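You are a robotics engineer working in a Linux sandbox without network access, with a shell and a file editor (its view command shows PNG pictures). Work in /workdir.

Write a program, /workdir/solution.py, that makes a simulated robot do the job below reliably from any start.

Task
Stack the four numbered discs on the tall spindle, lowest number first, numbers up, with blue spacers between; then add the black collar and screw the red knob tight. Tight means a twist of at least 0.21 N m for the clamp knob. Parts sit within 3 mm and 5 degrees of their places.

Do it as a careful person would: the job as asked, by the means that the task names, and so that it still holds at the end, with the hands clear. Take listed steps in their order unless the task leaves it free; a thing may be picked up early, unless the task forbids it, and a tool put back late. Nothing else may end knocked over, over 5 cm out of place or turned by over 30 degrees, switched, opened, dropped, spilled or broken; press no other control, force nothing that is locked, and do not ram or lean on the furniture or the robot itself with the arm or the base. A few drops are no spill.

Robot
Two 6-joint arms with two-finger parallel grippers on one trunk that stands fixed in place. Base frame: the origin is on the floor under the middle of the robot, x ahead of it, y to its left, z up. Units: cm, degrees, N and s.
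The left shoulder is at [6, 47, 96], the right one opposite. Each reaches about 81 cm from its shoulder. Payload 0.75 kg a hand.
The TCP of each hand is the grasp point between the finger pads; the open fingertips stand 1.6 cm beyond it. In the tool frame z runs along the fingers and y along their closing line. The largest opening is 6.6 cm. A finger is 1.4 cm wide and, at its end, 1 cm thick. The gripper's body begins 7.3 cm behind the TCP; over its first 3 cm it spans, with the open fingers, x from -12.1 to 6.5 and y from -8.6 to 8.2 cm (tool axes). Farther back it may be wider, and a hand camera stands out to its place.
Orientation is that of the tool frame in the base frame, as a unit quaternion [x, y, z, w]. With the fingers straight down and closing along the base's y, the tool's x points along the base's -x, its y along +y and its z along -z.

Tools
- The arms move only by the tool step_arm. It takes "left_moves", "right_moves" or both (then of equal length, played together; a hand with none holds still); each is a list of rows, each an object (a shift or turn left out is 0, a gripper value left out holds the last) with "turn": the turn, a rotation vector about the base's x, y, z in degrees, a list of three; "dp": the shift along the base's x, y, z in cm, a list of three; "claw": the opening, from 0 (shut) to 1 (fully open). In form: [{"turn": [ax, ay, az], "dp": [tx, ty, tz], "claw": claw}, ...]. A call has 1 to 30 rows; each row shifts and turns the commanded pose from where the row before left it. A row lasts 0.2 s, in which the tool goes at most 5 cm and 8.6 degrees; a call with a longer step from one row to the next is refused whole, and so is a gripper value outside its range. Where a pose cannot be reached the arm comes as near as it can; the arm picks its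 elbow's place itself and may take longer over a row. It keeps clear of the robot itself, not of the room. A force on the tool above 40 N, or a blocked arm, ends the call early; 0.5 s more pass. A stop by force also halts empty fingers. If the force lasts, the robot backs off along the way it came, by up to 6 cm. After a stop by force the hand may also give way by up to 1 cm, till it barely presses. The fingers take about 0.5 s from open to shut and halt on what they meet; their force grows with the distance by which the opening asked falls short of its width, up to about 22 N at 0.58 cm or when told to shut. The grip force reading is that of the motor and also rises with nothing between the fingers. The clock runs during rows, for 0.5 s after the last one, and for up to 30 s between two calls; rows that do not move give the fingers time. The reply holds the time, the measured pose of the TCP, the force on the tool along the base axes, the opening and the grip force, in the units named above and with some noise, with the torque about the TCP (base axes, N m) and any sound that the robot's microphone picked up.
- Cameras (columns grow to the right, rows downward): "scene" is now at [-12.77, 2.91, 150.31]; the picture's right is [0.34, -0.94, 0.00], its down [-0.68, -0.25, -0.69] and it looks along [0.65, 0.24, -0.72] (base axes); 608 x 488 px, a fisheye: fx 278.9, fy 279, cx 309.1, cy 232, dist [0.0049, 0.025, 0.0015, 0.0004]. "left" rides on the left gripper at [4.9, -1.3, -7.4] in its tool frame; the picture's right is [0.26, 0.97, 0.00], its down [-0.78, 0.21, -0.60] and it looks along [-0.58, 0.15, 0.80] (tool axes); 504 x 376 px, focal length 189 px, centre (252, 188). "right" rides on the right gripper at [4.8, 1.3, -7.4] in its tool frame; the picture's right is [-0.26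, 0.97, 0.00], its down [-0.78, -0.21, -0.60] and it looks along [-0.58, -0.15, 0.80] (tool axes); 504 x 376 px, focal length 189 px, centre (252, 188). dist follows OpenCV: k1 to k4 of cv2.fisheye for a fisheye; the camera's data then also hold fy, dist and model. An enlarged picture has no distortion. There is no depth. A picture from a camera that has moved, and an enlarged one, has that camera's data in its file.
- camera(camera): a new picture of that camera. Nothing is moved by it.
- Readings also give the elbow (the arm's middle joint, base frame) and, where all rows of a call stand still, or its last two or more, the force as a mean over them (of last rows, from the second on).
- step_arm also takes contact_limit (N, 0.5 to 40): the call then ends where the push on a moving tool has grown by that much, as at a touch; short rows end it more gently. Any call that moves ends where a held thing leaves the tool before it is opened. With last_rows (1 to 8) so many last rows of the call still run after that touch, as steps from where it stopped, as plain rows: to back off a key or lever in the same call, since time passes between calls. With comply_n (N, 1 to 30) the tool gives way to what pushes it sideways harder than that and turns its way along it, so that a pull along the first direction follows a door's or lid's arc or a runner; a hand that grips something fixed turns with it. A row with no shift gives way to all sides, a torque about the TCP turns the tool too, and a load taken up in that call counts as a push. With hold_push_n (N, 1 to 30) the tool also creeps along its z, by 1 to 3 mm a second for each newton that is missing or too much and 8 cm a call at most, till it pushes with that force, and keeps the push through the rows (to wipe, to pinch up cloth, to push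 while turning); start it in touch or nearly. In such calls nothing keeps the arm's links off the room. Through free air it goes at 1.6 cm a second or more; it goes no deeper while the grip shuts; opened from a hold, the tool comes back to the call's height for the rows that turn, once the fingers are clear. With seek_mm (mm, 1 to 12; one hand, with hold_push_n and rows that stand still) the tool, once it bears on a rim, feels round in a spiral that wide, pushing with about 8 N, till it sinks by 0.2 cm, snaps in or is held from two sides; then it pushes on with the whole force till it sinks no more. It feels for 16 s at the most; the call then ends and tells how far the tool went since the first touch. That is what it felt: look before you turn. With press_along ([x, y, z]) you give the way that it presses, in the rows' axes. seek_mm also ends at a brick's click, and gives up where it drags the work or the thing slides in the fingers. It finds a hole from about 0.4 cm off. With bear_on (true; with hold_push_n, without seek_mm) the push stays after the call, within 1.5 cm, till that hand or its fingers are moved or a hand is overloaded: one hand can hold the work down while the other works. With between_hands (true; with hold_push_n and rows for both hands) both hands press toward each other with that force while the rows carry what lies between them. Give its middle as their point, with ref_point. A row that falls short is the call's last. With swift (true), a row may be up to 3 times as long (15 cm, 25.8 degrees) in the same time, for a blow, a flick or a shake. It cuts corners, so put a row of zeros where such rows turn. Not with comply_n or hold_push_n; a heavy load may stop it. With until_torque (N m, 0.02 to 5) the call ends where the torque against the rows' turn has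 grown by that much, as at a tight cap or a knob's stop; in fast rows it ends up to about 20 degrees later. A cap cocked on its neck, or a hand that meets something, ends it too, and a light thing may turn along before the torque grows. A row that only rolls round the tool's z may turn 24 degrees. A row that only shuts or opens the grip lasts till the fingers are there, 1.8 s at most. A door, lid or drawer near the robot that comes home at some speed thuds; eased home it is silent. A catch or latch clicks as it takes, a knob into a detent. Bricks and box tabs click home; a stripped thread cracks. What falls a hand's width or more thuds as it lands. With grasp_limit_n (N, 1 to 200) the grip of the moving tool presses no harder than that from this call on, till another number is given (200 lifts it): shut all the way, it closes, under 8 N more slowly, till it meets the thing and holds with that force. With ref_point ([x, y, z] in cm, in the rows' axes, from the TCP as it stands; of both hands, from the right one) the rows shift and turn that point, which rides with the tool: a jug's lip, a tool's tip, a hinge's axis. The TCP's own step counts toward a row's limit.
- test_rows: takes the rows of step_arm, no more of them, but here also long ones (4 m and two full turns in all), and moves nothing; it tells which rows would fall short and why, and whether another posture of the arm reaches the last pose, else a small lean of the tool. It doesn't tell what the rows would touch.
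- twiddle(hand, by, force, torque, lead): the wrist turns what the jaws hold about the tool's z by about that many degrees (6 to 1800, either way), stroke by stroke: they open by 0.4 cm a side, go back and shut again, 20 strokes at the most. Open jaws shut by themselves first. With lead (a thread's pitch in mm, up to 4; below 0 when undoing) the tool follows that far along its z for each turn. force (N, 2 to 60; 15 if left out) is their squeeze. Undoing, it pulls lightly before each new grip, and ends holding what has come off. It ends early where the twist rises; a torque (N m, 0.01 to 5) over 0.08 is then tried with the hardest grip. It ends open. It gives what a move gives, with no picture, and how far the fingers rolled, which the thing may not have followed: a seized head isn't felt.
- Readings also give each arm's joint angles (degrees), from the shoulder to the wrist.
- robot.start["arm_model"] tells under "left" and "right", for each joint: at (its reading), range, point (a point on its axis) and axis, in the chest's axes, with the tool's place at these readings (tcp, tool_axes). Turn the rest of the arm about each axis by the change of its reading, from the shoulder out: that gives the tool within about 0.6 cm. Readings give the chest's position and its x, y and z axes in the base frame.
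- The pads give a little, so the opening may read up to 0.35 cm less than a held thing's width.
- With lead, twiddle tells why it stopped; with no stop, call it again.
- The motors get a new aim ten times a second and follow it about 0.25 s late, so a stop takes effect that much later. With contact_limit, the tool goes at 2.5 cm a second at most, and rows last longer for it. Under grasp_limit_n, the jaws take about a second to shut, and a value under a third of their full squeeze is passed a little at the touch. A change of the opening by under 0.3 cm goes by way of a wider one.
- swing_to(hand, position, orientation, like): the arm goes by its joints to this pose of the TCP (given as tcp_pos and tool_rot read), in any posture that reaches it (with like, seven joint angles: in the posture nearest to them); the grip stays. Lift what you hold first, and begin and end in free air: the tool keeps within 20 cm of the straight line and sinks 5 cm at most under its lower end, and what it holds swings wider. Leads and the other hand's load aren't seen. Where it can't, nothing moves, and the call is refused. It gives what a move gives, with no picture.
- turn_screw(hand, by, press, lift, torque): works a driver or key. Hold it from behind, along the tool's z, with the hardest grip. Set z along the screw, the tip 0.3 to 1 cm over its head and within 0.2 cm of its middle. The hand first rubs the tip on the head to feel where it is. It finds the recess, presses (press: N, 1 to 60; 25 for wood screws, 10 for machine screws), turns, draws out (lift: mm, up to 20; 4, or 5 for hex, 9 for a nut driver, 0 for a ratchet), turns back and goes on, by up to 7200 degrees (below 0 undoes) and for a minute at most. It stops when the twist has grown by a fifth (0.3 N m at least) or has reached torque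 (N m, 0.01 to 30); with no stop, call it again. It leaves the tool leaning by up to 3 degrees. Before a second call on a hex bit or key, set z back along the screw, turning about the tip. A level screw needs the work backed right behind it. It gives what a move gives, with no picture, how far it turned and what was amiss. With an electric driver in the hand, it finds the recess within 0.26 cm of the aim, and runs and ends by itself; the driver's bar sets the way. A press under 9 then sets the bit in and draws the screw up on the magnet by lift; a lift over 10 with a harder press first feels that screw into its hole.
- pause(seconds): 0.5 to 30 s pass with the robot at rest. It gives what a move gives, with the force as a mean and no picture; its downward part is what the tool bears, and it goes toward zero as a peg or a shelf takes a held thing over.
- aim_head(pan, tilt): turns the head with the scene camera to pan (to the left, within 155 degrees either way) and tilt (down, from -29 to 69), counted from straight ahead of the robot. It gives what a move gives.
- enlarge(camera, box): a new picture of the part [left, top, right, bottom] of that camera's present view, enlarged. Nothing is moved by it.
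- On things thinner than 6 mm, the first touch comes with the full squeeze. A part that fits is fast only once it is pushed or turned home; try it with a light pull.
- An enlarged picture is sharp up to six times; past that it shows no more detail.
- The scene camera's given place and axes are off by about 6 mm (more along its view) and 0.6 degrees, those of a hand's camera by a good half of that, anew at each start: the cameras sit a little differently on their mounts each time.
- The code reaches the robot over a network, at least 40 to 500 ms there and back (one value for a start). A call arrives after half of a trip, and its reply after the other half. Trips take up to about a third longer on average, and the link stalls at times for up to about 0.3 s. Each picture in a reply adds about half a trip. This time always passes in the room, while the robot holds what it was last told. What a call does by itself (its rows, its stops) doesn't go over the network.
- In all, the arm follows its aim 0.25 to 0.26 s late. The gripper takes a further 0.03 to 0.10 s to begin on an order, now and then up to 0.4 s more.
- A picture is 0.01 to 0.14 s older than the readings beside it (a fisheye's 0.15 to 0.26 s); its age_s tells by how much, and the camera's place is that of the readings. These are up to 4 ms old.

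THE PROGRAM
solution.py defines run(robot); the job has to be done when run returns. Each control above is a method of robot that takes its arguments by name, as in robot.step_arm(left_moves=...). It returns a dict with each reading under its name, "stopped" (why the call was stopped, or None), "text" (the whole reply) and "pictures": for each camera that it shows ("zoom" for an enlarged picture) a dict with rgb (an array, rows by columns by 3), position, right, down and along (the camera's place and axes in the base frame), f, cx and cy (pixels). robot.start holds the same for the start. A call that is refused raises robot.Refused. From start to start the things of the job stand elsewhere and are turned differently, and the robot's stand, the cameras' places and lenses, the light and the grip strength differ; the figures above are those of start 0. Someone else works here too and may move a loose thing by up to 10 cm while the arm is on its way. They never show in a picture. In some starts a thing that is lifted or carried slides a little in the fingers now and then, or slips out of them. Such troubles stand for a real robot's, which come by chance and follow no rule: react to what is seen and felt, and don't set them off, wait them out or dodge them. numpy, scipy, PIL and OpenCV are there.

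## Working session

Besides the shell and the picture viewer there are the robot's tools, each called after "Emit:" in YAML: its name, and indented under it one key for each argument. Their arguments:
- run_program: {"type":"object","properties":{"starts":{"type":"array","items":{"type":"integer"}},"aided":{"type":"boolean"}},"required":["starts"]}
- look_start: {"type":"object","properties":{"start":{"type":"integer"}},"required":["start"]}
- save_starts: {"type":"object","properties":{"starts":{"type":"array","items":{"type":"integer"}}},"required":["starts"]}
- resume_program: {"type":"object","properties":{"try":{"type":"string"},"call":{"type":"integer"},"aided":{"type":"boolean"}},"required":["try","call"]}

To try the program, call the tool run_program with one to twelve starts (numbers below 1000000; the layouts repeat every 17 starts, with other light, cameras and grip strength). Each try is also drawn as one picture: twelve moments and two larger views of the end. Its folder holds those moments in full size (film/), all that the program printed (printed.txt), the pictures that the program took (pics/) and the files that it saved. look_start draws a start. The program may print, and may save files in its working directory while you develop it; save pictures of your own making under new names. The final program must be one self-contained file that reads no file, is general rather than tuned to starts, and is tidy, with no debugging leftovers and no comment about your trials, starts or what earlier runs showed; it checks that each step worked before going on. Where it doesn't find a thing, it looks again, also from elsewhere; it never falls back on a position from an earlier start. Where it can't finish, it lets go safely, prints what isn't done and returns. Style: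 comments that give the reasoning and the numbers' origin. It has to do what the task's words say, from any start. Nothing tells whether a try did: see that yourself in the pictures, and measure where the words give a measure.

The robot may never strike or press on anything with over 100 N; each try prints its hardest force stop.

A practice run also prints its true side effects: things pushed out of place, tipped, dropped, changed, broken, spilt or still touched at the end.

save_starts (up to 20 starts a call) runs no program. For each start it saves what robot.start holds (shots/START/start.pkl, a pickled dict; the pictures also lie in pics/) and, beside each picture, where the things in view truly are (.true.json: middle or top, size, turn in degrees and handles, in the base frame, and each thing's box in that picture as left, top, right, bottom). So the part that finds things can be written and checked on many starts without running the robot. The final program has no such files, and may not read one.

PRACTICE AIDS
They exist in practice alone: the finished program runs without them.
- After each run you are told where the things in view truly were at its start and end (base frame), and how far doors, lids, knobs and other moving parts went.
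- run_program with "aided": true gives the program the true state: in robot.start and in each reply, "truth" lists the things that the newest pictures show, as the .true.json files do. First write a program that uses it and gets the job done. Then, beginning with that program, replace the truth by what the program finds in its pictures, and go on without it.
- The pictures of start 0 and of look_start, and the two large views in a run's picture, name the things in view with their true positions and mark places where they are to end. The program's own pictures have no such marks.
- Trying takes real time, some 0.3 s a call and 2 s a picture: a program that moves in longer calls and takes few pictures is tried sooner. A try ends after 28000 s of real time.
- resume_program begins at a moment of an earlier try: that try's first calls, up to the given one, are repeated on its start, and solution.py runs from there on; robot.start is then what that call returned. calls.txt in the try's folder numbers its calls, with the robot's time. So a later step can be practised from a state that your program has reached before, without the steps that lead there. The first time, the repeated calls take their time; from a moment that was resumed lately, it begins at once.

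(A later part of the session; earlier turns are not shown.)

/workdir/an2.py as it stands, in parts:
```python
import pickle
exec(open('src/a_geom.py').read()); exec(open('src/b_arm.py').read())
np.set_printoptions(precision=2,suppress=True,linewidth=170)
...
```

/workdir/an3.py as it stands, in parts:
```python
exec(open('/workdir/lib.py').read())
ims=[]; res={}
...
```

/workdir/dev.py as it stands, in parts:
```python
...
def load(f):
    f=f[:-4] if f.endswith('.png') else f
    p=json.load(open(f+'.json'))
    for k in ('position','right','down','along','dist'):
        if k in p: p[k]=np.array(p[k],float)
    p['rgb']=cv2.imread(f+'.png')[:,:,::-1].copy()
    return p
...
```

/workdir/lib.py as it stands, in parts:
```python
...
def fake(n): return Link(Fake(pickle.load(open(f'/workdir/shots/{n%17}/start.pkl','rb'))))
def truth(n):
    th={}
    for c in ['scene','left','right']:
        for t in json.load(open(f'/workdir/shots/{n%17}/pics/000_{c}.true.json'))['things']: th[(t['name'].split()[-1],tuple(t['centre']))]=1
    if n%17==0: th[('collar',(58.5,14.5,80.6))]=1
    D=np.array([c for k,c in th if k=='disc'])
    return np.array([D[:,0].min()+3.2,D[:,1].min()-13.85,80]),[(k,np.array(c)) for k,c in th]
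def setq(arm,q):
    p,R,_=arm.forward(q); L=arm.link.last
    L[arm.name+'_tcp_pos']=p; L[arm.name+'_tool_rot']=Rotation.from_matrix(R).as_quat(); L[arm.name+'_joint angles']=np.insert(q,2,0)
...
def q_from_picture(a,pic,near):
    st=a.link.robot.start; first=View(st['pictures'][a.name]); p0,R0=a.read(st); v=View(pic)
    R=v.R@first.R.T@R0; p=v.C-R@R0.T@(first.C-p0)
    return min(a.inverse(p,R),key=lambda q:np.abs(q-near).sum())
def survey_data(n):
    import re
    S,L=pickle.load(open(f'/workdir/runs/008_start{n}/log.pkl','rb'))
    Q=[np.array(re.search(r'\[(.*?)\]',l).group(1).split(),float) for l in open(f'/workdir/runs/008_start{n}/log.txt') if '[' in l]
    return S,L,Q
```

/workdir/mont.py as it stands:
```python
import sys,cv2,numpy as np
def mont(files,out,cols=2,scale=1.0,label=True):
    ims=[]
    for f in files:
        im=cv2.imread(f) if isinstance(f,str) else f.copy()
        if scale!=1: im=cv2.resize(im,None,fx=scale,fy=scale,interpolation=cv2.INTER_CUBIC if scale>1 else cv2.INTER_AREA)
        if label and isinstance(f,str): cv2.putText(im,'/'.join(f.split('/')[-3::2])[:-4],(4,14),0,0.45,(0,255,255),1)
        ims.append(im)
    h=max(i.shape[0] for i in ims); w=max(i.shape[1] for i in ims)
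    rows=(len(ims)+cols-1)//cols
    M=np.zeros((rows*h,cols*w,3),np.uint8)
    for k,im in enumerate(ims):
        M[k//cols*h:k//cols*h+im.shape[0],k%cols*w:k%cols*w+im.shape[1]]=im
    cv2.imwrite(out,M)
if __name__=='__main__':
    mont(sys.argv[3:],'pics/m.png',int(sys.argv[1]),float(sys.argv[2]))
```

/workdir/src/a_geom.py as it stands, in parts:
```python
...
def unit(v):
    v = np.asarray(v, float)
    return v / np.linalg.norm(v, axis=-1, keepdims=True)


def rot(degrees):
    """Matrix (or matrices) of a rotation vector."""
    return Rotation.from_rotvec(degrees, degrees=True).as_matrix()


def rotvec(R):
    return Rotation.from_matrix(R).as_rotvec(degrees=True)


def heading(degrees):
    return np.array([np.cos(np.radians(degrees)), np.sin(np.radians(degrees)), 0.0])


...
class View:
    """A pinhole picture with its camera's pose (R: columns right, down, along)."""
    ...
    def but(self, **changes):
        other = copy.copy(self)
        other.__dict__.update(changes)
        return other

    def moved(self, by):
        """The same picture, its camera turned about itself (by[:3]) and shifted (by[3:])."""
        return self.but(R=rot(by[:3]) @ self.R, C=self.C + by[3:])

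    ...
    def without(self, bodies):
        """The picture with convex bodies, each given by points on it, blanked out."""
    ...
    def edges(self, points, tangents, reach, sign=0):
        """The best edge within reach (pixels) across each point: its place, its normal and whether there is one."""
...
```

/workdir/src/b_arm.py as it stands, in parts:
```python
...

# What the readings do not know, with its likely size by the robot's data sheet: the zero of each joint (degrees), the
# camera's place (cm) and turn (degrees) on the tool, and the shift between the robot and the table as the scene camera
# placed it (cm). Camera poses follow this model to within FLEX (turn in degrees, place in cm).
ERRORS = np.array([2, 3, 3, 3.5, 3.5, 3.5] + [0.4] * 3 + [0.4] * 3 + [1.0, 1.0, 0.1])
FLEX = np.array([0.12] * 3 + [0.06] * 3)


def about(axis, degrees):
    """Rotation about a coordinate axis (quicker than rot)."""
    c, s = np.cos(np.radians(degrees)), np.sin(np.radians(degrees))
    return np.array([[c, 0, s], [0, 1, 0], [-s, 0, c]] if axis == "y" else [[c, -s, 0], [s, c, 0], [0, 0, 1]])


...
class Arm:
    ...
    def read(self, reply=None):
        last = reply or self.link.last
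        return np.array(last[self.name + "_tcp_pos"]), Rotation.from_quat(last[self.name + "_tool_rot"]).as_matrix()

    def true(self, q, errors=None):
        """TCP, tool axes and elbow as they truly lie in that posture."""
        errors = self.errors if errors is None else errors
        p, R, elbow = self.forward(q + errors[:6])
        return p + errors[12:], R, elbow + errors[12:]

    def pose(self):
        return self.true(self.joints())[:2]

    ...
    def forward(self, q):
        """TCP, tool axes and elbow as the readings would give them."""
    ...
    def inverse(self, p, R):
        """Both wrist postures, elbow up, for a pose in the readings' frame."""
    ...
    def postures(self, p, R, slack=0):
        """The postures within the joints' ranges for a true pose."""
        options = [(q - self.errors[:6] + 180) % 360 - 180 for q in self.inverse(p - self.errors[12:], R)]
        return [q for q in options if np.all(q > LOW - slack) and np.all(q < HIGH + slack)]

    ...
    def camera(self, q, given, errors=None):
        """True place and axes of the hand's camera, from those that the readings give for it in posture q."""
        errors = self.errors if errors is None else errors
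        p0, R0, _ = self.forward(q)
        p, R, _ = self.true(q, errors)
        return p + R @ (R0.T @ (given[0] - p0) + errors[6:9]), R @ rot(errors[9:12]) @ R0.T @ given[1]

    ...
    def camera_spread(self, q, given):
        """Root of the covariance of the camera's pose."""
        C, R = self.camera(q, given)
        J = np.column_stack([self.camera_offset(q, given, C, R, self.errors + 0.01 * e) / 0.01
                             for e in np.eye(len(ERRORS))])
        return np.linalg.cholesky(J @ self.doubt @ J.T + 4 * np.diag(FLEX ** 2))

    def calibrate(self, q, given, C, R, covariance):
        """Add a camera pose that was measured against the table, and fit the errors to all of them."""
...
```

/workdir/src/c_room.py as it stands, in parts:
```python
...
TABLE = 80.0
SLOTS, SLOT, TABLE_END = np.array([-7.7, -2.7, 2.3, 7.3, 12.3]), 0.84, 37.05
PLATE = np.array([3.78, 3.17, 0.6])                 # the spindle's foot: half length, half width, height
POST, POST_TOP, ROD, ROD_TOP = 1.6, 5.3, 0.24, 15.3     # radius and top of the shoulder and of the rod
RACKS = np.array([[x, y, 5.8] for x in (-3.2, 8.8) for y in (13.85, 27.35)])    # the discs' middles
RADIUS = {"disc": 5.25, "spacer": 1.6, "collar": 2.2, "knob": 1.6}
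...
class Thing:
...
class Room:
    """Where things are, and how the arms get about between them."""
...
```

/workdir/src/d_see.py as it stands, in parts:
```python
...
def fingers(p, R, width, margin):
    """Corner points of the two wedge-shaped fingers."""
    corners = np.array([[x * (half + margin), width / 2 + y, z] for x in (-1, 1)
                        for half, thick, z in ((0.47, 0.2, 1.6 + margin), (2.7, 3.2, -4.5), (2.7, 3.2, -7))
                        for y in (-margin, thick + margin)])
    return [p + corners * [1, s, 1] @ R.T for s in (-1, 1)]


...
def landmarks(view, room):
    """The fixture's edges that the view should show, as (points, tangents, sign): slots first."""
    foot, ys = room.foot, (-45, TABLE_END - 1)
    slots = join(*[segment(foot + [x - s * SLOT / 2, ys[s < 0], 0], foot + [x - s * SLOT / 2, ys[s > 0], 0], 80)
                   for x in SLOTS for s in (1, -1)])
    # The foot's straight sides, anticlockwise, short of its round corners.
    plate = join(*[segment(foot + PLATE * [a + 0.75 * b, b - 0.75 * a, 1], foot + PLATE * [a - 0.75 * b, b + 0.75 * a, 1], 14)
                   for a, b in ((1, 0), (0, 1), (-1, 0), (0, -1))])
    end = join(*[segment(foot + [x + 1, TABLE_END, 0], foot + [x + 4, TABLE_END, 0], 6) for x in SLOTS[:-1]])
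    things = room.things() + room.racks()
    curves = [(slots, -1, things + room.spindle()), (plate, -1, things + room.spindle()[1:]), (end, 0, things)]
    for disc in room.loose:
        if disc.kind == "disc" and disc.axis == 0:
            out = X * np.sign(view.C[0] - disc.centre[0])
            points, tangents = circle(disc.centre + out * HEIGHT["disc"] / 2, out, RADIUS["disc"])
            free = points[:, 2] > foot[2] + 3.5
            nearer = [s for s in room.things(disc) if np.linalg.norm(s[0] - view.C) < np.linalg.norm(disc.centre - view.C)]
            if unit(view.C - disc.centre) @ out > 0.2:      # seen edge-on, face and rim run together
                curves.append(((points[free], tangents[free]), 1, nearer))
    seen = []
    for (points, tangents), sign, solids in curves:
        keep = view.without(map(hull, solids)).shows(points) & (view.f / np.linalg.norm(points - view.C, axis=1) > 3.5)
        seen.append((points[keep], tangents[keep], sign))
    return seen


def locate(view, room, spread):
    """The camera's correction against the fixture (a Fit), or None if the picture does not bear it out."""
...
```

```bash
cd /workdir; python3 an3.py q 17 18 19 20 21 22 23 25 26 30 32; python3 an3.py q 7 >/dev/null
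```

```text
17 r 8 [ 0.36 -0.15 -0.04  0.1   0.41 -0.29  0.2   0.06 -0.31 -0.2  -0.37 -0.    0.32 -0.39  0.05] rms [0.13 0.24 0.06 0.11 0.05 0.1 ]
17 l 8 [ 1.01 -0.07  0.51 -4.22 -0.74 -1.28 -0.52  0.12  0.59 -0.11  0.2   0.02  0.01 -0.72  0.04] rms [0.18 0.05 0.13 0.09 0.13 0.04]
18 r [ 0.26  0.5  -0.16  0.12 -0.   -0.12] z 2.6 sd [0.26 0.51 0.22 0.15 0.14 0.4 ] [13  5  0  1  0  6  0] [198, 45, 0, 15, 0, 38, 20] 0.2
18 r 7 [ 1.06  0.53 -0.54 -3.23 -2.55  3.35  0.15 -0.18 -0.35  0.43 -0.13  0.06 -1.08  0.04  0.05] rms [0.12 0.12 0.06 0.07 0.08 0.04]
18 l 8 [ 0.5   0.34 -0.25 -2.17  0.41  1.99  0.09 -0.02 -0.58 -0.03 -0.24 -0.03 -0.08 -0.3   0.12] rms [0.22 0.12 0.14 0.1  0.06 0.08]
19 r 8 [-0.85 -0.32  0.04  3.52  1.89 -1.05 -0.38  0.38 -0.11 -0.41  0.01 -0.05  0.73 -0.59  0.06] rms [0.31 0.14 0.1  0.17 0.06 0.1 ]
19 l 8 [ 0.25  0.13 -0.09 -1.    1.99 -1.75  0.15  0.1  -0.4  -0.14  0.2   0.01  0.76 -0.27  0.07] rms [0.34 0.32 0.07 0.18 0.1  0.15]
20 r 8 [ 1.28  0.35 -0.03 -4.38 -1.38 -1.75  0.39  0.07 -0.34  0.26  0.17 -0.02 -0.41  0.25  0.09] rms [0.13 0.13 0.11 0.07 0.14 0.04]
20 l 8 [-0.48 -0.11  0.23  1.37 -0.17  1.19 -0.13  0.49 -0.32  0.02  0.15 -0.05  0.14 -0.1   0.12] rms [0.21 0.36 0.09 0.13 0.07 0.08]
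21 r 8 [ 0.64  0.15  0.22 -1.81  1.5  -0.16 -0.63  0.04  0.53 -0.12  0.05 -0.02  0.73  0.01  0.13] rms [0.12 0.08 0.09 0.04 0.08 0.07]
21 l 8 [-0.95 -0.03  0.39  2.53  2.54 -0.55 -0.25 -0.29 -0.14  0.11  0.12  0.04  1.1  -0.04  0.09] rms [0.28 0.25 0.1  0.12 0.08 0.14]
22 r 8 [-0.07  0.2  -0.25  0.87 -1.27 -2.11 -0.45 -0.3   0.02  0.18 -0.3  -0.01 -0.42 -0.4   0.07] rms [0.11 0.13 0.06 0.05 0.1  0.07]
22 l 8 [-0.69 -0.35  0.41  2.08 -0.61 -3.03 -0.34  0.09 -0.48  0.11 -0.18  0.04  0.03 -0.04  0.1 ] rms [0.12 0.08 0.09 0.03 0.06 0.03]
23 l [-4.82  2.93 -6.28 -0.97 -1.77  2.08] z 3.0 sd [0.1  0.13 0.05 0.07 0.06 0.05] [84 11  1 11  1  1  7] [224, 39, 10, 38, 23, 38, 38] 1.3
23 r 8 [ 0.41 -0.   -0.02  0.07  2.79 -1.03  0.27  0.33 -0.27  0.1  -0.25 -0.04  1.18 -0.29  0.06] rms [0.12 0.13 0.11 0.05 0.04 0.12]
23 l 7 [ 1.02  0.05  0.16 -3.42  0.91 -4.45 -0.44  0.29  0.41 -0.22 -0.52  0.04  0.41 -0.41  0.06] rms [0.24 0.15 0.09 0.02 0.08 0.06]
25 r 8 [-0.09  0.17  0.19  0.34  1.25  2.94  0.29  0.2   0.28 -0.13  0.06  0.03  0.58 -0.17  0.17] rms [0.19 0.13 0.11 0.06 0.07 0.08]
25 l 8 [-0.64 -0.22  0.81  1.35 -0.27  2.57 -0.44  0.07 -0.19  0.29  0.44 -0.03  0.26 -0.27  0.15] rms [0.16 0.3  0.1  0.1  0.06 0.09]
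26 r 8 [ 0.35 -0.35  0.1   1.38 -1.16 -1.8  -0.1  -0.25  0.35 -0.32 -0.46 -0.    0.09 -0.63 -0.02] rms [0.32 0.21 0.2  0.15 0.14 0.14]
26 l 8 [ 0.46 -0.04  0.13 -1.14  1.14 -0.75 -0.1   0.1   0.1   0.08 -0.04  0.    0.62 -0.29  0.11] rms [0.17 0.16 0.07 0.04 0.06 0.1 ]
30 r 8 [ 0.71  0.02  0.19 -2.37 -1.97 -3.17 -0.41 -0.15  0.2  -0.46  0.13 -0.04 -0.54  0.04  0.05] rms [0.09 0.11 0.07 0.07 0.08 0.06]
30 l 8 [-0.7  -0.37  0.62  2.27 -0.43 -1.66  0.37 -0.   -0.45 -0.38 -0.02  0.01  0.22 -0.05  0.16] rms [0.14 0.06 0.11 0.05 0.07 0.06]
32 r 8 [ 0.64 -0.55  0.86  0.21  0.22  4.06 -0.25 -0.24 -0.18 -0.4  -0.42  0.07  0.94 -0.36  0.09] rms [0.13 0.31 0.1  0.1  0.05 0.1 ]
32 l 8 [-1.05 -0.35  0.74  3.37 -2.25 -1.59  0.05  0.11 -0.77  0.35 -0.06  0.01 -0.43  0.03  0.26] rms [0.16 0.05 0.09 0.09 0.08 0.05]
```

View /workdir/pics/m.png

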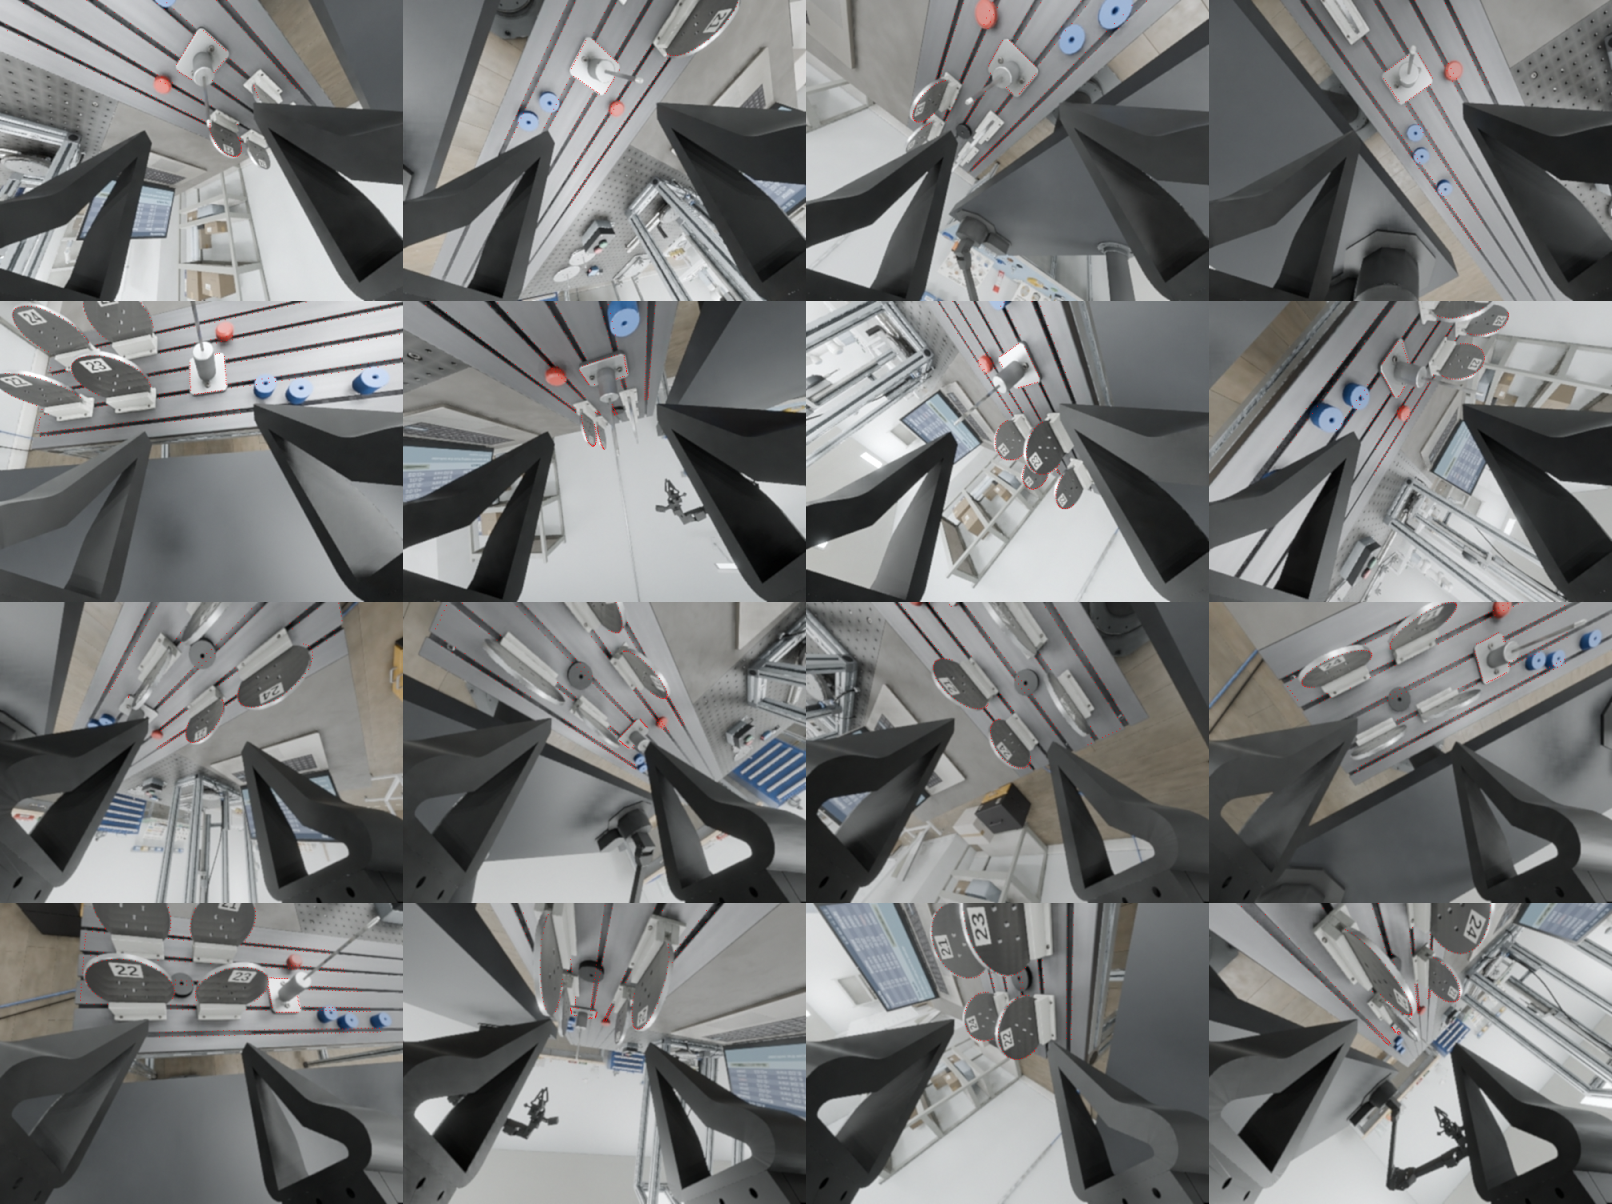

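```bash
cd /workdir; cat > an4.py <<'E'
exec(open('/workdir/lib.py').read())
cal=pickle.load(open('an3.pkl','rb')) if 0 else None
out={}
for n in [17, 18, 19, 20, 21, 22, 23, 7, 25, 26, 30, 32]:
    S,L,Q=survey_data(n)
    link=fake(n); r=Room(link); r.foot=S; r.loose=[Thing('disc',c) for c in S+RACKS]
    for (c,k,rep),q in zip(L[6:],Q):
        a=getattr(r,k['camera']); q=q_from_picture(a,rep['pictures'][a.name],q); setq(a,q); v=View(rep['pictures'][a.name]); given=(v.C,v.R)
        C,R=a.camera(q,given); v=v.but(C=C,R=R); sp=a.camera_spread(q,given)
        p,Rt=a.pose(); v=v.without(fingers(p,Rt,6.6,.5))
        fit,cnt,curves=locate(v,r,sp); u=v.moved(fit.x)
        if fit.hits[0]<.5*cnt[0]: continue
        a.calibrate(q,given,u.C,u.R,fit.covariance)
        curves=landmarks(u,r); E=[]
        for i,(P,T,sg) in enumerate(curves):
            uv,nn,f=u.edges(P,T,6 if i==2 else 2.5,sg); E.append((min(i,3),P[f]-S,T[f],uv[f],nn[f]))
        out.setdefault((n,a.name),[]).append((q,given,u.C-S,u.R,u.f,u.centre,E,S))
pickle.dump(out,open('an4.pkl','wb'))
E
python3 an4.py; cat > an5.py <<'E'
exec(open('/workdir/lib.py').read())
D=pickle.load(open('an4.pkl','rb'))
names='slotw slotx slotz plx ply platez end discr discx discy discz pitch'.split()
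def geo(k,P,T,g,C):
    P=P.copy()
    if k==0: P[:,0]+=-T[:,1]*g[0]/2+g[1]+g[11]*(P[:,0]-2.3)/5; P[:,2]+=g[2]
    if k==1: P+=np.cross(T,Z)*[g[3],g[4],0]+[0,0,g[5]]
    if k==2: P[:,1]+=g[6]
    if k==3 and len(P):
        c=RACKS[np.linalg.norm(RACKS-P.mean(0),axis=1).argmin()]; d=(P-c)*[0,1,1]; P+=unit(d)*g[7]+g[8:11]
    return P
def res(pic,x,lens,g):
    q,given,C,R,f,cen,E,S=pic; R=rot(x[:3])@R; C=C+x[3:]; out=[]
    for k,P,T,uv,nn in E:
        c=(geo(k,P,T,g,C)-C)@R; m=c[:,:2]/c[:,2:]
        out.append((((cen+lens[1:3]+f*(1+lens[0]/100)*m*(1+lens[3]/100*(m*m).sum(1,keepdims=True)))-uv)*nn).sum(1))
    return np.concatenate(out)
def solve(pics,g,lens,free):
    # Gauss-Newton with Schur complement; returns normal eq for (lens,g)
    H=np.zeros((16,16));b=np.zeros(16);cost=[]
    for pic in pics:
        x=np.zeros(22); x[6:10]=lens; x[10:]=g; F=lambda x:res(pic,x[:6],x[6:10],x[10:])
        r=F(x); J=np.column_stack([(F(x+1e-3*e)-r)/1e-3 for e in np.eye(22)])
        for it in range(5):
            w=1/(1+(r/.3)**2); d=-np.linalg.solve(J[:,:6].T@(w[:,None]*J[:,:6])+1e-3*np.eye(6),J[:,:6].T@(w*r)); r=r+J[:,:6]@d
        A=J.T@(w[:,None]*J); bb=J.T@(w*r); K=A[6:,:6]@np.linalg.inv(A[:6,:6]+1e-3*np.eye(6))
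        H+=A[6:,6:]-K@A[:6,6:]; b+=bb[6:]-K@bb[:6]; cost.append(np.median(np.abs(r)))
    return H,b,np.mean(cost)
if __name__=='__main__':
  g=np.zeros(12); lens={k:np.zeros(4) for k in D}
  for it in range(6):
    HH=np.diag([1,1,1e6,1,1,1e6,.01,1,1,1,1,1e6])*1.;bb=np.zeros(12);cs=[]; keep={}
    for k in D:
        H,b,c=solve(D[k],g,lens[k],0); cs.append(c); Hi=np.linalg.inv(H[:4,:4]+np.eye(4)*(1e6 if it<3 else .1)); keep[k]=(Hi,H,b)
        HH+=H[4:,4:]-H[4:,:4]@Hi@H[:4,4:]; bb+=b[4:]-H[4:,:4]@Hi@b[:4]
    d=-np.linalg.solve(HH,bb); g+=d
    for k,(Hi,H,b) in keep.items(): lens[k]=lens[k]-Hi@(b[:4]+H[:4,4:]@d)
    print(np.mean(cs).round(3),dict(zip(names,g.round(3).tolist())))
  for k in lens: print(k,lens[k])
E
python3 an5.py
```

```text
0.297 {'slotw': -0.032, 'slotx': 0.071, 'slotz': -0.001, 'plx': 0.013, 'ply': 0.028, 'platez': 0.001, 'end': 0.163, 'discr': -0.037, 'discx': 0.088, 'discy': 0.018, 'discz': -0.041, 'pitch': -0.001}
0.257 {'slotw': -0.05, 'slotx': 0.116, 'slotz': -0.002, 'plx': 0.019, 'ply': 0.038, 'platez': 0.002, 'end': 0.288, 'discr': -0.059, 'discx': 0.14, 'discy': 0.024, 'discz': -0.065, 'pitch': -0.002}
0.236 {'slotw': -0.061, 'slotx': 0.141, 'slotz': -0.002, 'plx': 0.022, 'ply': 0.04, 'platez': 0.002, 'end': 0.34, 'discr': -0.07, 'discx': 0.169, 'discy': 0.024, 'discz': -0.08, 'pitch': -0.003}
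0.225 {'slotw': -0.066, 'slotx': 0.154, 'slotz': -0.003, 'plx': 0.022, 'ply': 0.042, 'platez': 0.003, 'end': 0.361, 'discr': -0.076, 'discx': 0.187, 'discy': 0.023, 'discz': -0.093, 'pitch': -0.004}
0.221 {'slotw': -0.07, 'slotx': 0.16, 'slotz': -0.004, 'plx': 0.022, 'ply': 0.043, 'platez': 0.004, 'end': 0.371, 'discr': -0.079, 'discx': 0.197, 'discy': 0.023, 'discz': -0.1, 'pitch': -0.004}
0.22 {'slotw': -0.072, 'slotx': 0.164, 'slotz': -0.005, 'plx': 0.023, 'ply': 0.044, 'platez': 0.005, 'end': 0.376, 'discr': -0.081, 'discx': 0.203, 'discy': 0.023, 'discz': -0.104, 'pitch': -0.004}
(17, 'right') [ 0.22 -0.3   0.01  0.05]
(17, 'left') [-0.62  0.24 -0.88 -0.08]
(18, 'right') [-0.33  0.27 -0.52  0.14]
(18, 'left') [-0.15  0.33 -0.71  0.09]
(19, 'right') [-0.28 -0.29 -0.06 -0.01]
(19, 'left') [-0.17  0.49 -0.5   0.13]
(20, 'right') [-0.42  0.34 -0.11  0.08]
(20, 'left') [-0.32  0.52 -0.39 -0.04]
(21, 'right') [-0.47 -0.14 -0.48  0.09]
(21, 'left') [-0.03  0.18 -0.49 -0.  ]
(22, 'right') [-0.22 -0.53 -0.01  0.08]
(22, 'left') [-0.69  0.19 -0.77 -0.03]
(23, 'right') [-0.41 -0.24  0.18  0.07]
(23, 'left') [-0.43  0.62 -0.28  0.  ]
(7, 'right') [ 0.04  0.05 -0.12  0.12]
(7, 'left') [-0.02  0.29 -0.1  -0.04]
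(25, 'right') [-0.28 -0.14  0.03  0.12]
(25, 'left') [-0.19  0.61 -0.55 -0.02]
(26, 'right') [ 0.43 -0.04  0.23  0.16]
(26, 'left') [-0.32  0.35 -0.23  0.  ]
(30, 'right') [-0.62  0.17 -0.33  0.06]
(30, 'left') [-0.48  0.28 -0.64 -0.04]
(32, 'right') [-0.3  -0.02 -0.38  0.11]
(32, 'left') [-0.18  0.36 -0.29  0.14]
```

```bash
cd /workdir; python3 - <<'E'
s=open('src/c_room.py').read()
s=s.replace("np.array([-7.7, -2.7, 2.3, 7.3, 12.3]), 0.84, 37.05","np.array([-7.5, -2.5, 2.5, 7.5, 12.5]), 0.8, 37.42").replace("[3.78, 3.17, 0.6]","[3.8, 3.2, 0.6]").replace("[x, y, 5.8] for x in (-3.2, 8.8) for y in (13.85, 27.35)","[x, y, 5.72] for x in (-3.0, 9.0) for y in (13.87, 27.37)")
open('src/c_room.py','w').write(s)
s=open('src/d_see.py').read()
s=s.replace('out, RADIUS["disc"])','out, RADIUS["disc"] - 0.08)')
open('src/d_see.py','w').write(s)
s=open('lib.py').read()
s=s.replace("min()+3.2,D[:,1].min()-13.85","min()+3.0,D[:,1].min()-13.87").replace("return S,L,Q","return S+[-.2,-.02,0],L,Q")
open('lib.py','w').write(s)
s=open('an4.py').read()
s=s.replace("E=[]\n","E=[]; u.cov=fit.covariance\n").replace("u.f,u.centre,E,S))","u.f,u.centre,E,S)); full.setdefault((n,a.name),[]).append((q,given,u.C,u.R,fit.covariance))").replace("out={}","out={};full={}")+"pickle.dump(full,open('an4b.pkl','wb'))\n"
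open('an4.py','w').write(s)
E
python3 an4.py; sed -i 's/range(6):/range(3):/; s/^  for k in lens: print.*//' an5.py; python3 an5.py
cat > an6.py <<'E'
exec(open('/workdir/lib.py').read())
D=pickle.load(open('an4b.pkl','rb'))
r=Room(fake(0))
def model(a,q,given,x):
    p0,R0,el=a.forward(q); w=p0-20*R0[:,2]
    m=-a.side; d=heading(m*q[0]); reach=lambda P,O:(P-O)@d
    cg=w+12*R0[:,2]
    base=about('z',m*q[0])@about('y',q[1]+q[2]); ax4=base[:,2]; ax5=(base@about('z',m*q[3]))[:,1]
    tq=np.array([0,(reach(cg,a.shoulder)+reach(w,a.shoulder)*.7+reach(el,a.shoulder)*.8)/100,(reach(cg,el)+reach(w,el)*.7)/60,m*np.cross(cg-w,-Z)@ax4/12,np.cross(cg-w,-Z)@ax5/12,m*np.cross(-R0[:,0],-Z)@R0[:,2]])
    qq=q+x[:6]+x[17:23]*tq+x[23:29]*(q-[50,0,110,0,60,0])/100
    p,R,el=a.forward(qq); w=p-20*R[:,2]
    p=p+x[29]*unit(el-a.shoulder)+x[30]*unit(w-el)
    B=rot([x[15],x[16],0]); p=a.shoulder+B@(p-a.shoulder)+x[12:15]; R=B@R
    return p+R@(R0.T@(given[0]-p0)+x[6:9]), R@rot(x[9:12])@R0.T@given[1]
e=1e-3
b=list(ERRORS)
modes={'base':b+[e]*16,'noshift':b[:12]+[e]*19,'z':b[:14]+[1]+[e]*16,'tilt':b+[1,1]+[e]*14,'grav':b+[e,e]+[1]*6+[e]*8,'grav,noshift':b[:12]+[e]*5+[1]*6+[e]*8,'scale':b+[e]*8+[1]*6+[e,e],'len':b+[e]*14+[.5,.5]}
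for name,sp in modes.items():
    sp=np.array(sp); X_=[];E=[];cost=0
    for (n,h),pics in D.items():
        a=getattr(r,h); W=[np.linalg.inv(np.linalg.cholesky(p[4]+np.diag((FLEX/2)**2))) for p in pics]
        off=lambda x:[np.r_[rotvec(Rm@R.T),Cm-C] for (q,g,C,R,cov) in pics for Cm,Rm in [model(a,q,g,x)]]
        x=np.zeros(31); F=lambda x:np.concatenate([w@o for w,o in zip(W,off(x))])
        for it in range(3):
            r0=F(x); J=np.column_stack([(F(x+1e-3*k)-r0)/1e-3 if s>e else 0*r0 for k,s in zip(np.eye(31),sp)]); d=np.zeros(31)
            for _ in range(6):
                w=1/(1+((r0+J@d)/2)**2) if it or _ else np.ones(len(r0)); d=-np.linalg.solve(J.T@(w[:,None]*J)+np.diag(sp**-2),J.T@(w*r0)+x/sp**2)
            x=x+d
        cost+=4*np.log1p(F(x)**2/4).sum(); X_.append(x); E+=off(x)
    X_=np.array(X_); k=sp>e; k[:12]=0
    print(name,'cost %.0f'%(cost/len(D)),'mad',np.abs(E).mean(0),'mean',X_.mean(0)[k],'sd',X_.std(0)[k])
    if name=='base': print(X_.mean(0)[:12],X_.std(0)[:12])
E
python3 an6.py
```

```text
0.223 {'slotw': -0.014, 'slotx': -0.017, 'slotz': -0.001, 'plx': 0.003, 'ply': 0.009, 'platez': 0.001, 'end': 0.019, 'discr': -0.002, 'discx': -0.004, 'discy': 0.01, 'discz': -0.005, 'pitch': -0.001}
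0.22 {'slotw': -0.022, 'slotx': -0.026, 'slotz': -0.002, 'plx': 0.004, 'ply': 0.013, 'platez': 0.002, 'end': 0.027, 'discr': -0.003, 'discx': -0.004, 'discy': 0.015, 'discz': -0.009, 'pitch': -0.002}
0.219 {'slotw': -0.028, 'slotx': -0.031, 'slotz': -0.002, 'plx': 0.004, 'ply': 0.015, 'platez': 0.002, 'end': 0.029, 'discr': -0.004, 'discx': -0.003, 'discy': 0.017, 'discz': -0.013, 'pitch': -0.003}
base cost 51 mad [0.1  0.11 0.07 0.06 0.06 0.05] mean [-0.06 -0.04 -0.03] sd [0.58 0.29 0.07]
[-0.02 -0.16  0.19 -0.34 -0.11 -0.8  -0.08  0.06  0.06 -0.03 -0.06 -0.  ] [0.61 0.23 0.33 2.23 1.55 2.16 0.33 0.2  0.39 0.25 0.25 0.03]
noshift cost 106 mad [0.18 0.31 0.1  0.12 0.11 0.09] mean [] sd []
z cost 51 mad [0.1  0.11 0.07 0.06 0.06 0.05] mean [-0.05 -0.02 -0.05] sd [0.58 0.3  0.11]
tilt cost 33 mad [0.09 0.07 0.06 0.04 0.05 0.03] mean [ 0.05 -0.04 -0.02 -0.04 -0.11] sd [0.56 0.22 0.06 0.25 0.23]
grav cost 44 mad [0.09 0.09 0.06 0.06 0.06 0.04] mean [-0.1  -0.05 -0.    0.    0.07 -0.2   0.04  0.04 -0.01] sd [0.61 0.28 0.06 0.   0.38 0.42 0.15 0.16 0.08]
grav,noshift cost 88 mad [0.19 0.28 0.1  0.12 0.1  0.08] mean [ 0.    0.02 -0.03  0.04  0.01 -0.07] sd [0.   0.67 0.76 0.26 0.26 0.15]
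scale cost 44 mad [0.09 0.09 0.06 0.06 0.06 0.04] mean [-0.1  -0.05 -0.01 -0.08  0.18  0.04 -0.03 -0.01 -0.  ] sd [0.6  0.27 0.06 0.36 0.69 0.53 0.04 0.32 0.03]
len cost 48 mad [0.1  0.11 0.06 0.06 0.06 0.04] mean [ 0.02  0.06  0.01 -0.16 -0.05] sd [0.54 0.5  0.05 0.36 0.22]
```

```bash
cd /workdir; python3 - <<'E'
s=open('src/b_arm.py').read()
s=s.replace('''# What the readings do not know, with its likely size by the robot's data sheet: the zero of each joint (degrees), the
# camera's place (cm) and turn (degrees) on the tool, and the shift between the robot and the table as the scene camera
# placed it (cm). Camera poses follow this model to within FLEX (turn in degrees, place in cm).
ERRORS = np.array([2, 3, 3, 3.5, 3.5, 3.5] + [0.4] * 3 + [0.4] * 3 + [1.0, 1.0, 0.1])
FLEX = np.array([0.12] * 3 + [0.06] * 3)
''','''# What the readings do not know, with its likely size: the zero of each joint (degrees; the stated 2 to 6 lie mostly in
# the wrist), the camera's place (cm) and turn (degrees) on the tool, and the shift (cm) and tilt (degrees) of the arm's
# base against the table. Camera poses follow this model to within FLEX (turn in degrees, place in cm).
ERRORS = np.array([1, 0.6, 0.6, 3, 2.5, 3] + [0.4] * 3 + [0.35] * 3 + [1.0, 0.8, 0.15] + [0.35] * 2)
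FLEX = np.array([0.08] * 3 + [0.04] * 3)
''')
s=s.replace('''        return p + errors[12:], R, elbow + errors[12:]
''','''        tilt, base = self.base(errors)
        return base + tilt @ p, tilt @ R, base + tilt @ elbow

    def base(self, errors):
        tilt = about("x", errors[15]) @ about("y", errors[16])
        return tilt, self.shoulder + errors[12:15] - tilt @ self.shoulder
''').replace('''        options = [(q - self.errors[:6] + 180) % 360 - 180 for q in self.inverse(p - self.errors[12:], R)]
''','''        tilt, base = self.base(self.errors)
        options = [(q - self.errors[:6] + 180) % 360 - 180 for q in self.inverse((p - base) @ tilt, tilt.T @ R)]
''').replace('''    return np.array([[c, 0, s], [0, 1, 0], [-s, 0, c]] if axis == "y" else [[c, -s, 0], [s, c, 0], [0, 0, 1]])
''','''    if axis == "x":
        return np.array([[1, 0, 0], [0, c, -s], [0, s, c]])
    return np.array([[c, 0, s], [0, 1, 0], [-s, 0, c]] if axis == "y" else [[c, -s, 0], [s, c, 0], [0, 0, 1]])
''')
open('src/b_arm.py','w').write(s)
s=open('src/c_room.py').read()
s=s.replace("np.array([-7.5, -2.5, 2.5, 7.5, 12.5]), 0.8, 37.42","np.arange(-7.53, 13, 5), 0.78, 37.45").replace("[3.8, 3.2, 0.6]","[3.8, 3.21, 0.6]").replace("5.72]","5.71]").replace("(13.87, 27.37)","(13.88, 27.38)")
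open('src/c_room.py','w').write(s)
E
python3 an3.py q 17 18 19 20 21 22 23 7 25 26 30 32
```

```text
17 r 8 [-0.03 -0.23 -0.22 -0.01  0.42 -0.69  0.18  0.11 -0.3  -0.13 -0.33 -0.01 -0.11 -0.17 -0.   -0.11  0.24] rms [0.09 0.14 0.03 0.07 0.05 0.05]
17 l 8 [ 1.51 -0.15  0.46 -4.04 -0.69 -0.74 -0.47  0.04  0.77 -0.22  0.13  0.02  0.18 -0.31 -0.    0.43 -0.21] rms [0.09 0.1  0.08 0.04 0.05 0.03]
18 r [ 0.02  0.56 -0.19 -0.06 -0.07 -0.39] z 4.6 sd [0.25 0.49 0.29 0.17 0.2  0.38] [29  2  0  0  0 17  0] [194, 45, 0, 15, 0, 38, 20] 0.2
18 r 7 [ 1.11  0.2  -0.37 -3.2  -2.54  3.51  0.14 -0.13 -0.42  0.54 -0.12  0.06 -1.08  0.15 -0.12 -0.34 -0.27] rms [0.07 0.07 0.07 0.04 0.03 0.03]
18 l 8 [ 0.73  0.6  -0.32 -2.17  0.44  2.29  0.18 -0.1  -0.55 -0.22 -0.45 -0.03  0.08 -0.14 -0.02 -0.02 -0.34] rms [0.16 0.07 0.15 0.05 0.07 0.05]
19 r 8 [-1.1  -0.26  0.1   3.46  1.92 -1.29 -0.38  0.36 -0.16 -0.41  0.03 -0.05  0.55 -0.42 -0.05  0.07 -0.08] rms [0.26 0.17 0.1  0.13 0.07 0.04]
19 l 8 [ 0.33  0.1   0.04 -1.14  1.94 -1.61  0.25  0.05 -0.31 -0.21  0.15  0.01  0.71 -0.21 -0.01 -0.09 -0.11] rms [0.11 0.07 0.03 0.07 0.05 0.03]
20 r 8 [ 1.26  0.04  0.04 -4.3  -1.37 -1.66  0.39  0.11 -0.31  0.33  0.17 -0.02 -0.48  0.35 -0.01 -0.5  -0.18] rms [0.08 0.12 0.09 0.09 0.11 0.05]
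20 l 8 [-0.26 -0.02  0.21  1.38 -0.15  1.45 -0.03  0.44 -0.19 -0.16  0.1  -0.05  0.17  0.14  0.02 -0.01 -0.2 ] rms [0.07 0.04 0.03 0.02 0.04 0.02]
21 r 8 [ 0.49  0.08  0.19 -1.75  1.52 -0.22 -0.62  0.07  0.66 -0.06  0.04 -0.02  0.51  0.12 -0.04 -0.27 -0.36] rms [0.1  0.05 0.08 0.02 0.05 0.02]
21 l 8 [-0.57 -0.16  0.52  2.34  2.51 -0.12 -0.07 -0.4   0.02 -0.13 -0.18  0.03  1.23  0.21  0.05  0.13 -0.17] rms [0.08 0.1  0.18 0.03 0.06 0.02]
22 r 8 [-0.31  0.08 -0.21  0.95 -1.24 -2.3  -0.45 -0.28  0.09  0.23 -0.3  -0.02 -0.63 -0.21 -0.12 -0.2  -0.31] rms [0.06 0.09 0.06 0.06 0.05 0.05]
22 l 8 [-0.56 -0.09  0.23  2.1  -0.66 -2.92 -0.3   0.06 -0.35  0.1  -0.25  0.04  0.02  0.19 -0.08 -0.13 -0.18] rms [0.1  0.07 0.06 0.03 0.04 0.04]
23 l [-5.03  2.74 -6.42 -1.02 -1.53  1.94] z 4.3 sd [0.13 0.16 0.05 0.08 0.07 0.06] [83 13  1  9  1  1  4] [220, 37, 9, 38, 23, 38, 38] 1.6
23 r 8 [ 0.17 -0.24 -0.01 -0.05  2.82 -1.22  0.28  0.39 -0.26  0.21 -0.27 -0.04  0.96 -0.09 -0.1  -0.12  0.06] rms [0.13 0.07 0.1  0.05 0.05 0.03]
23 l 7 [ 1.19 -0.39  0.21 -3.39  0.86 -4.18 -0.39  0.21  0.49 -0.31 -0.61  0.05  0.45 -0.3  -0.02  0.5   0.1 ] rms [0.05 0.06 0.04 0.02 0.03 0.02]
7 r 8 [ 0.43 -0.25  0.52 -0.95 -1.62 -1.74 -0.34  0.04  0.66  0.12 -0.28 -0.03 -0.22 -0.01  0.03 -0.1  -0.01] rms [0.07 0.13 0.22 0.03 0.35 0.04]
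7 l 8 [ 0.38 -0.51  0.63 -0.68 -2.57 -2.88  0.57  0.14  0.11  0.07  0.34  0.02 -0.45 -0.02  0.15  0.13  0.2 ] rms [0.14 0.06 0.07 0.04 0.05 0.04]
25 r 8 [-0.32  0.19  0.15  0.33  1.24  2.8   0.28  0.25  0.36 -0.04  0.08  0.03  0.3  -0.06  0.06 -0.12 -0.28] rms [0.13 0.08 0.09 0.05 0.05 0.03]
25 l 8 [-0.2   0.29  0.67  1.37 -0.21  3.11 -0.32 -0.04 -0.04 -0.02  0.3  -0.03  0.4   0.07  0.14 -0.03 -0.61] rms [0.08 0.07 0.02 0.02 0.04 0.03]
26 r 8 [-0.4  -0.35 -0.03  1.07 -1.28 -2.52 -0.11 -0.21  0.38 -0.31 -0.39 -0.02 -0.59 -0.2  -0.09  0.17  0.36] rms [0.17 0.09 0.26 0.14 0.11 0.06]
26 l 8 [ 0.46 -0.23  0.07 -1.23  1.03 -0.74 -0.05  0.07  0.23  0.08 -0.13  0.01  0.5  -0.15  0.04  0.15  0.19] rms [0.1  0.06 0.04 0.02 0.04 0.03]
30 r 8 [ 0.55 -0.17  0.21 -2.36 -1.95 -3.26 -0.42 -0.12  0.26 -0.41  0.15 -0.04 -0.73  0.19 -0.1  -0.26 -0.16] rms [0.06 0.05 0.04 0.08 0.07 0.04]
30 l 8 [-0.59 -0.18  0.34  2.26 -0.44 -1.58  0.41 -0.05 -0.29 -0.42 -0.08  0.02  0.12  0.21  0.05 -0.04 -0.04] rms [0.07 0.05 0.03 0.03 0.03 0.03]
32 r 8 [ 0.07 -0.56  0.61  0.1   0.2   3.52 -0.3  -0.13 -0.07 -0.24 -0.37  0.05  0.36 -0.18  0.07 -0.03  0.33] rms [0.03 0.04 0.03 0.03 0.03 0.01]
32 l 8 [-0.75 -0.25  0.59  3.45 -2.27 -1.32  0.13  0.06 -0.61  0.3  -0.15  0.01 -0.36  0.37  0.16  0.11 -0.17] rms [0.09 0.07 0.04 0.03 0.03 0.01]
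```

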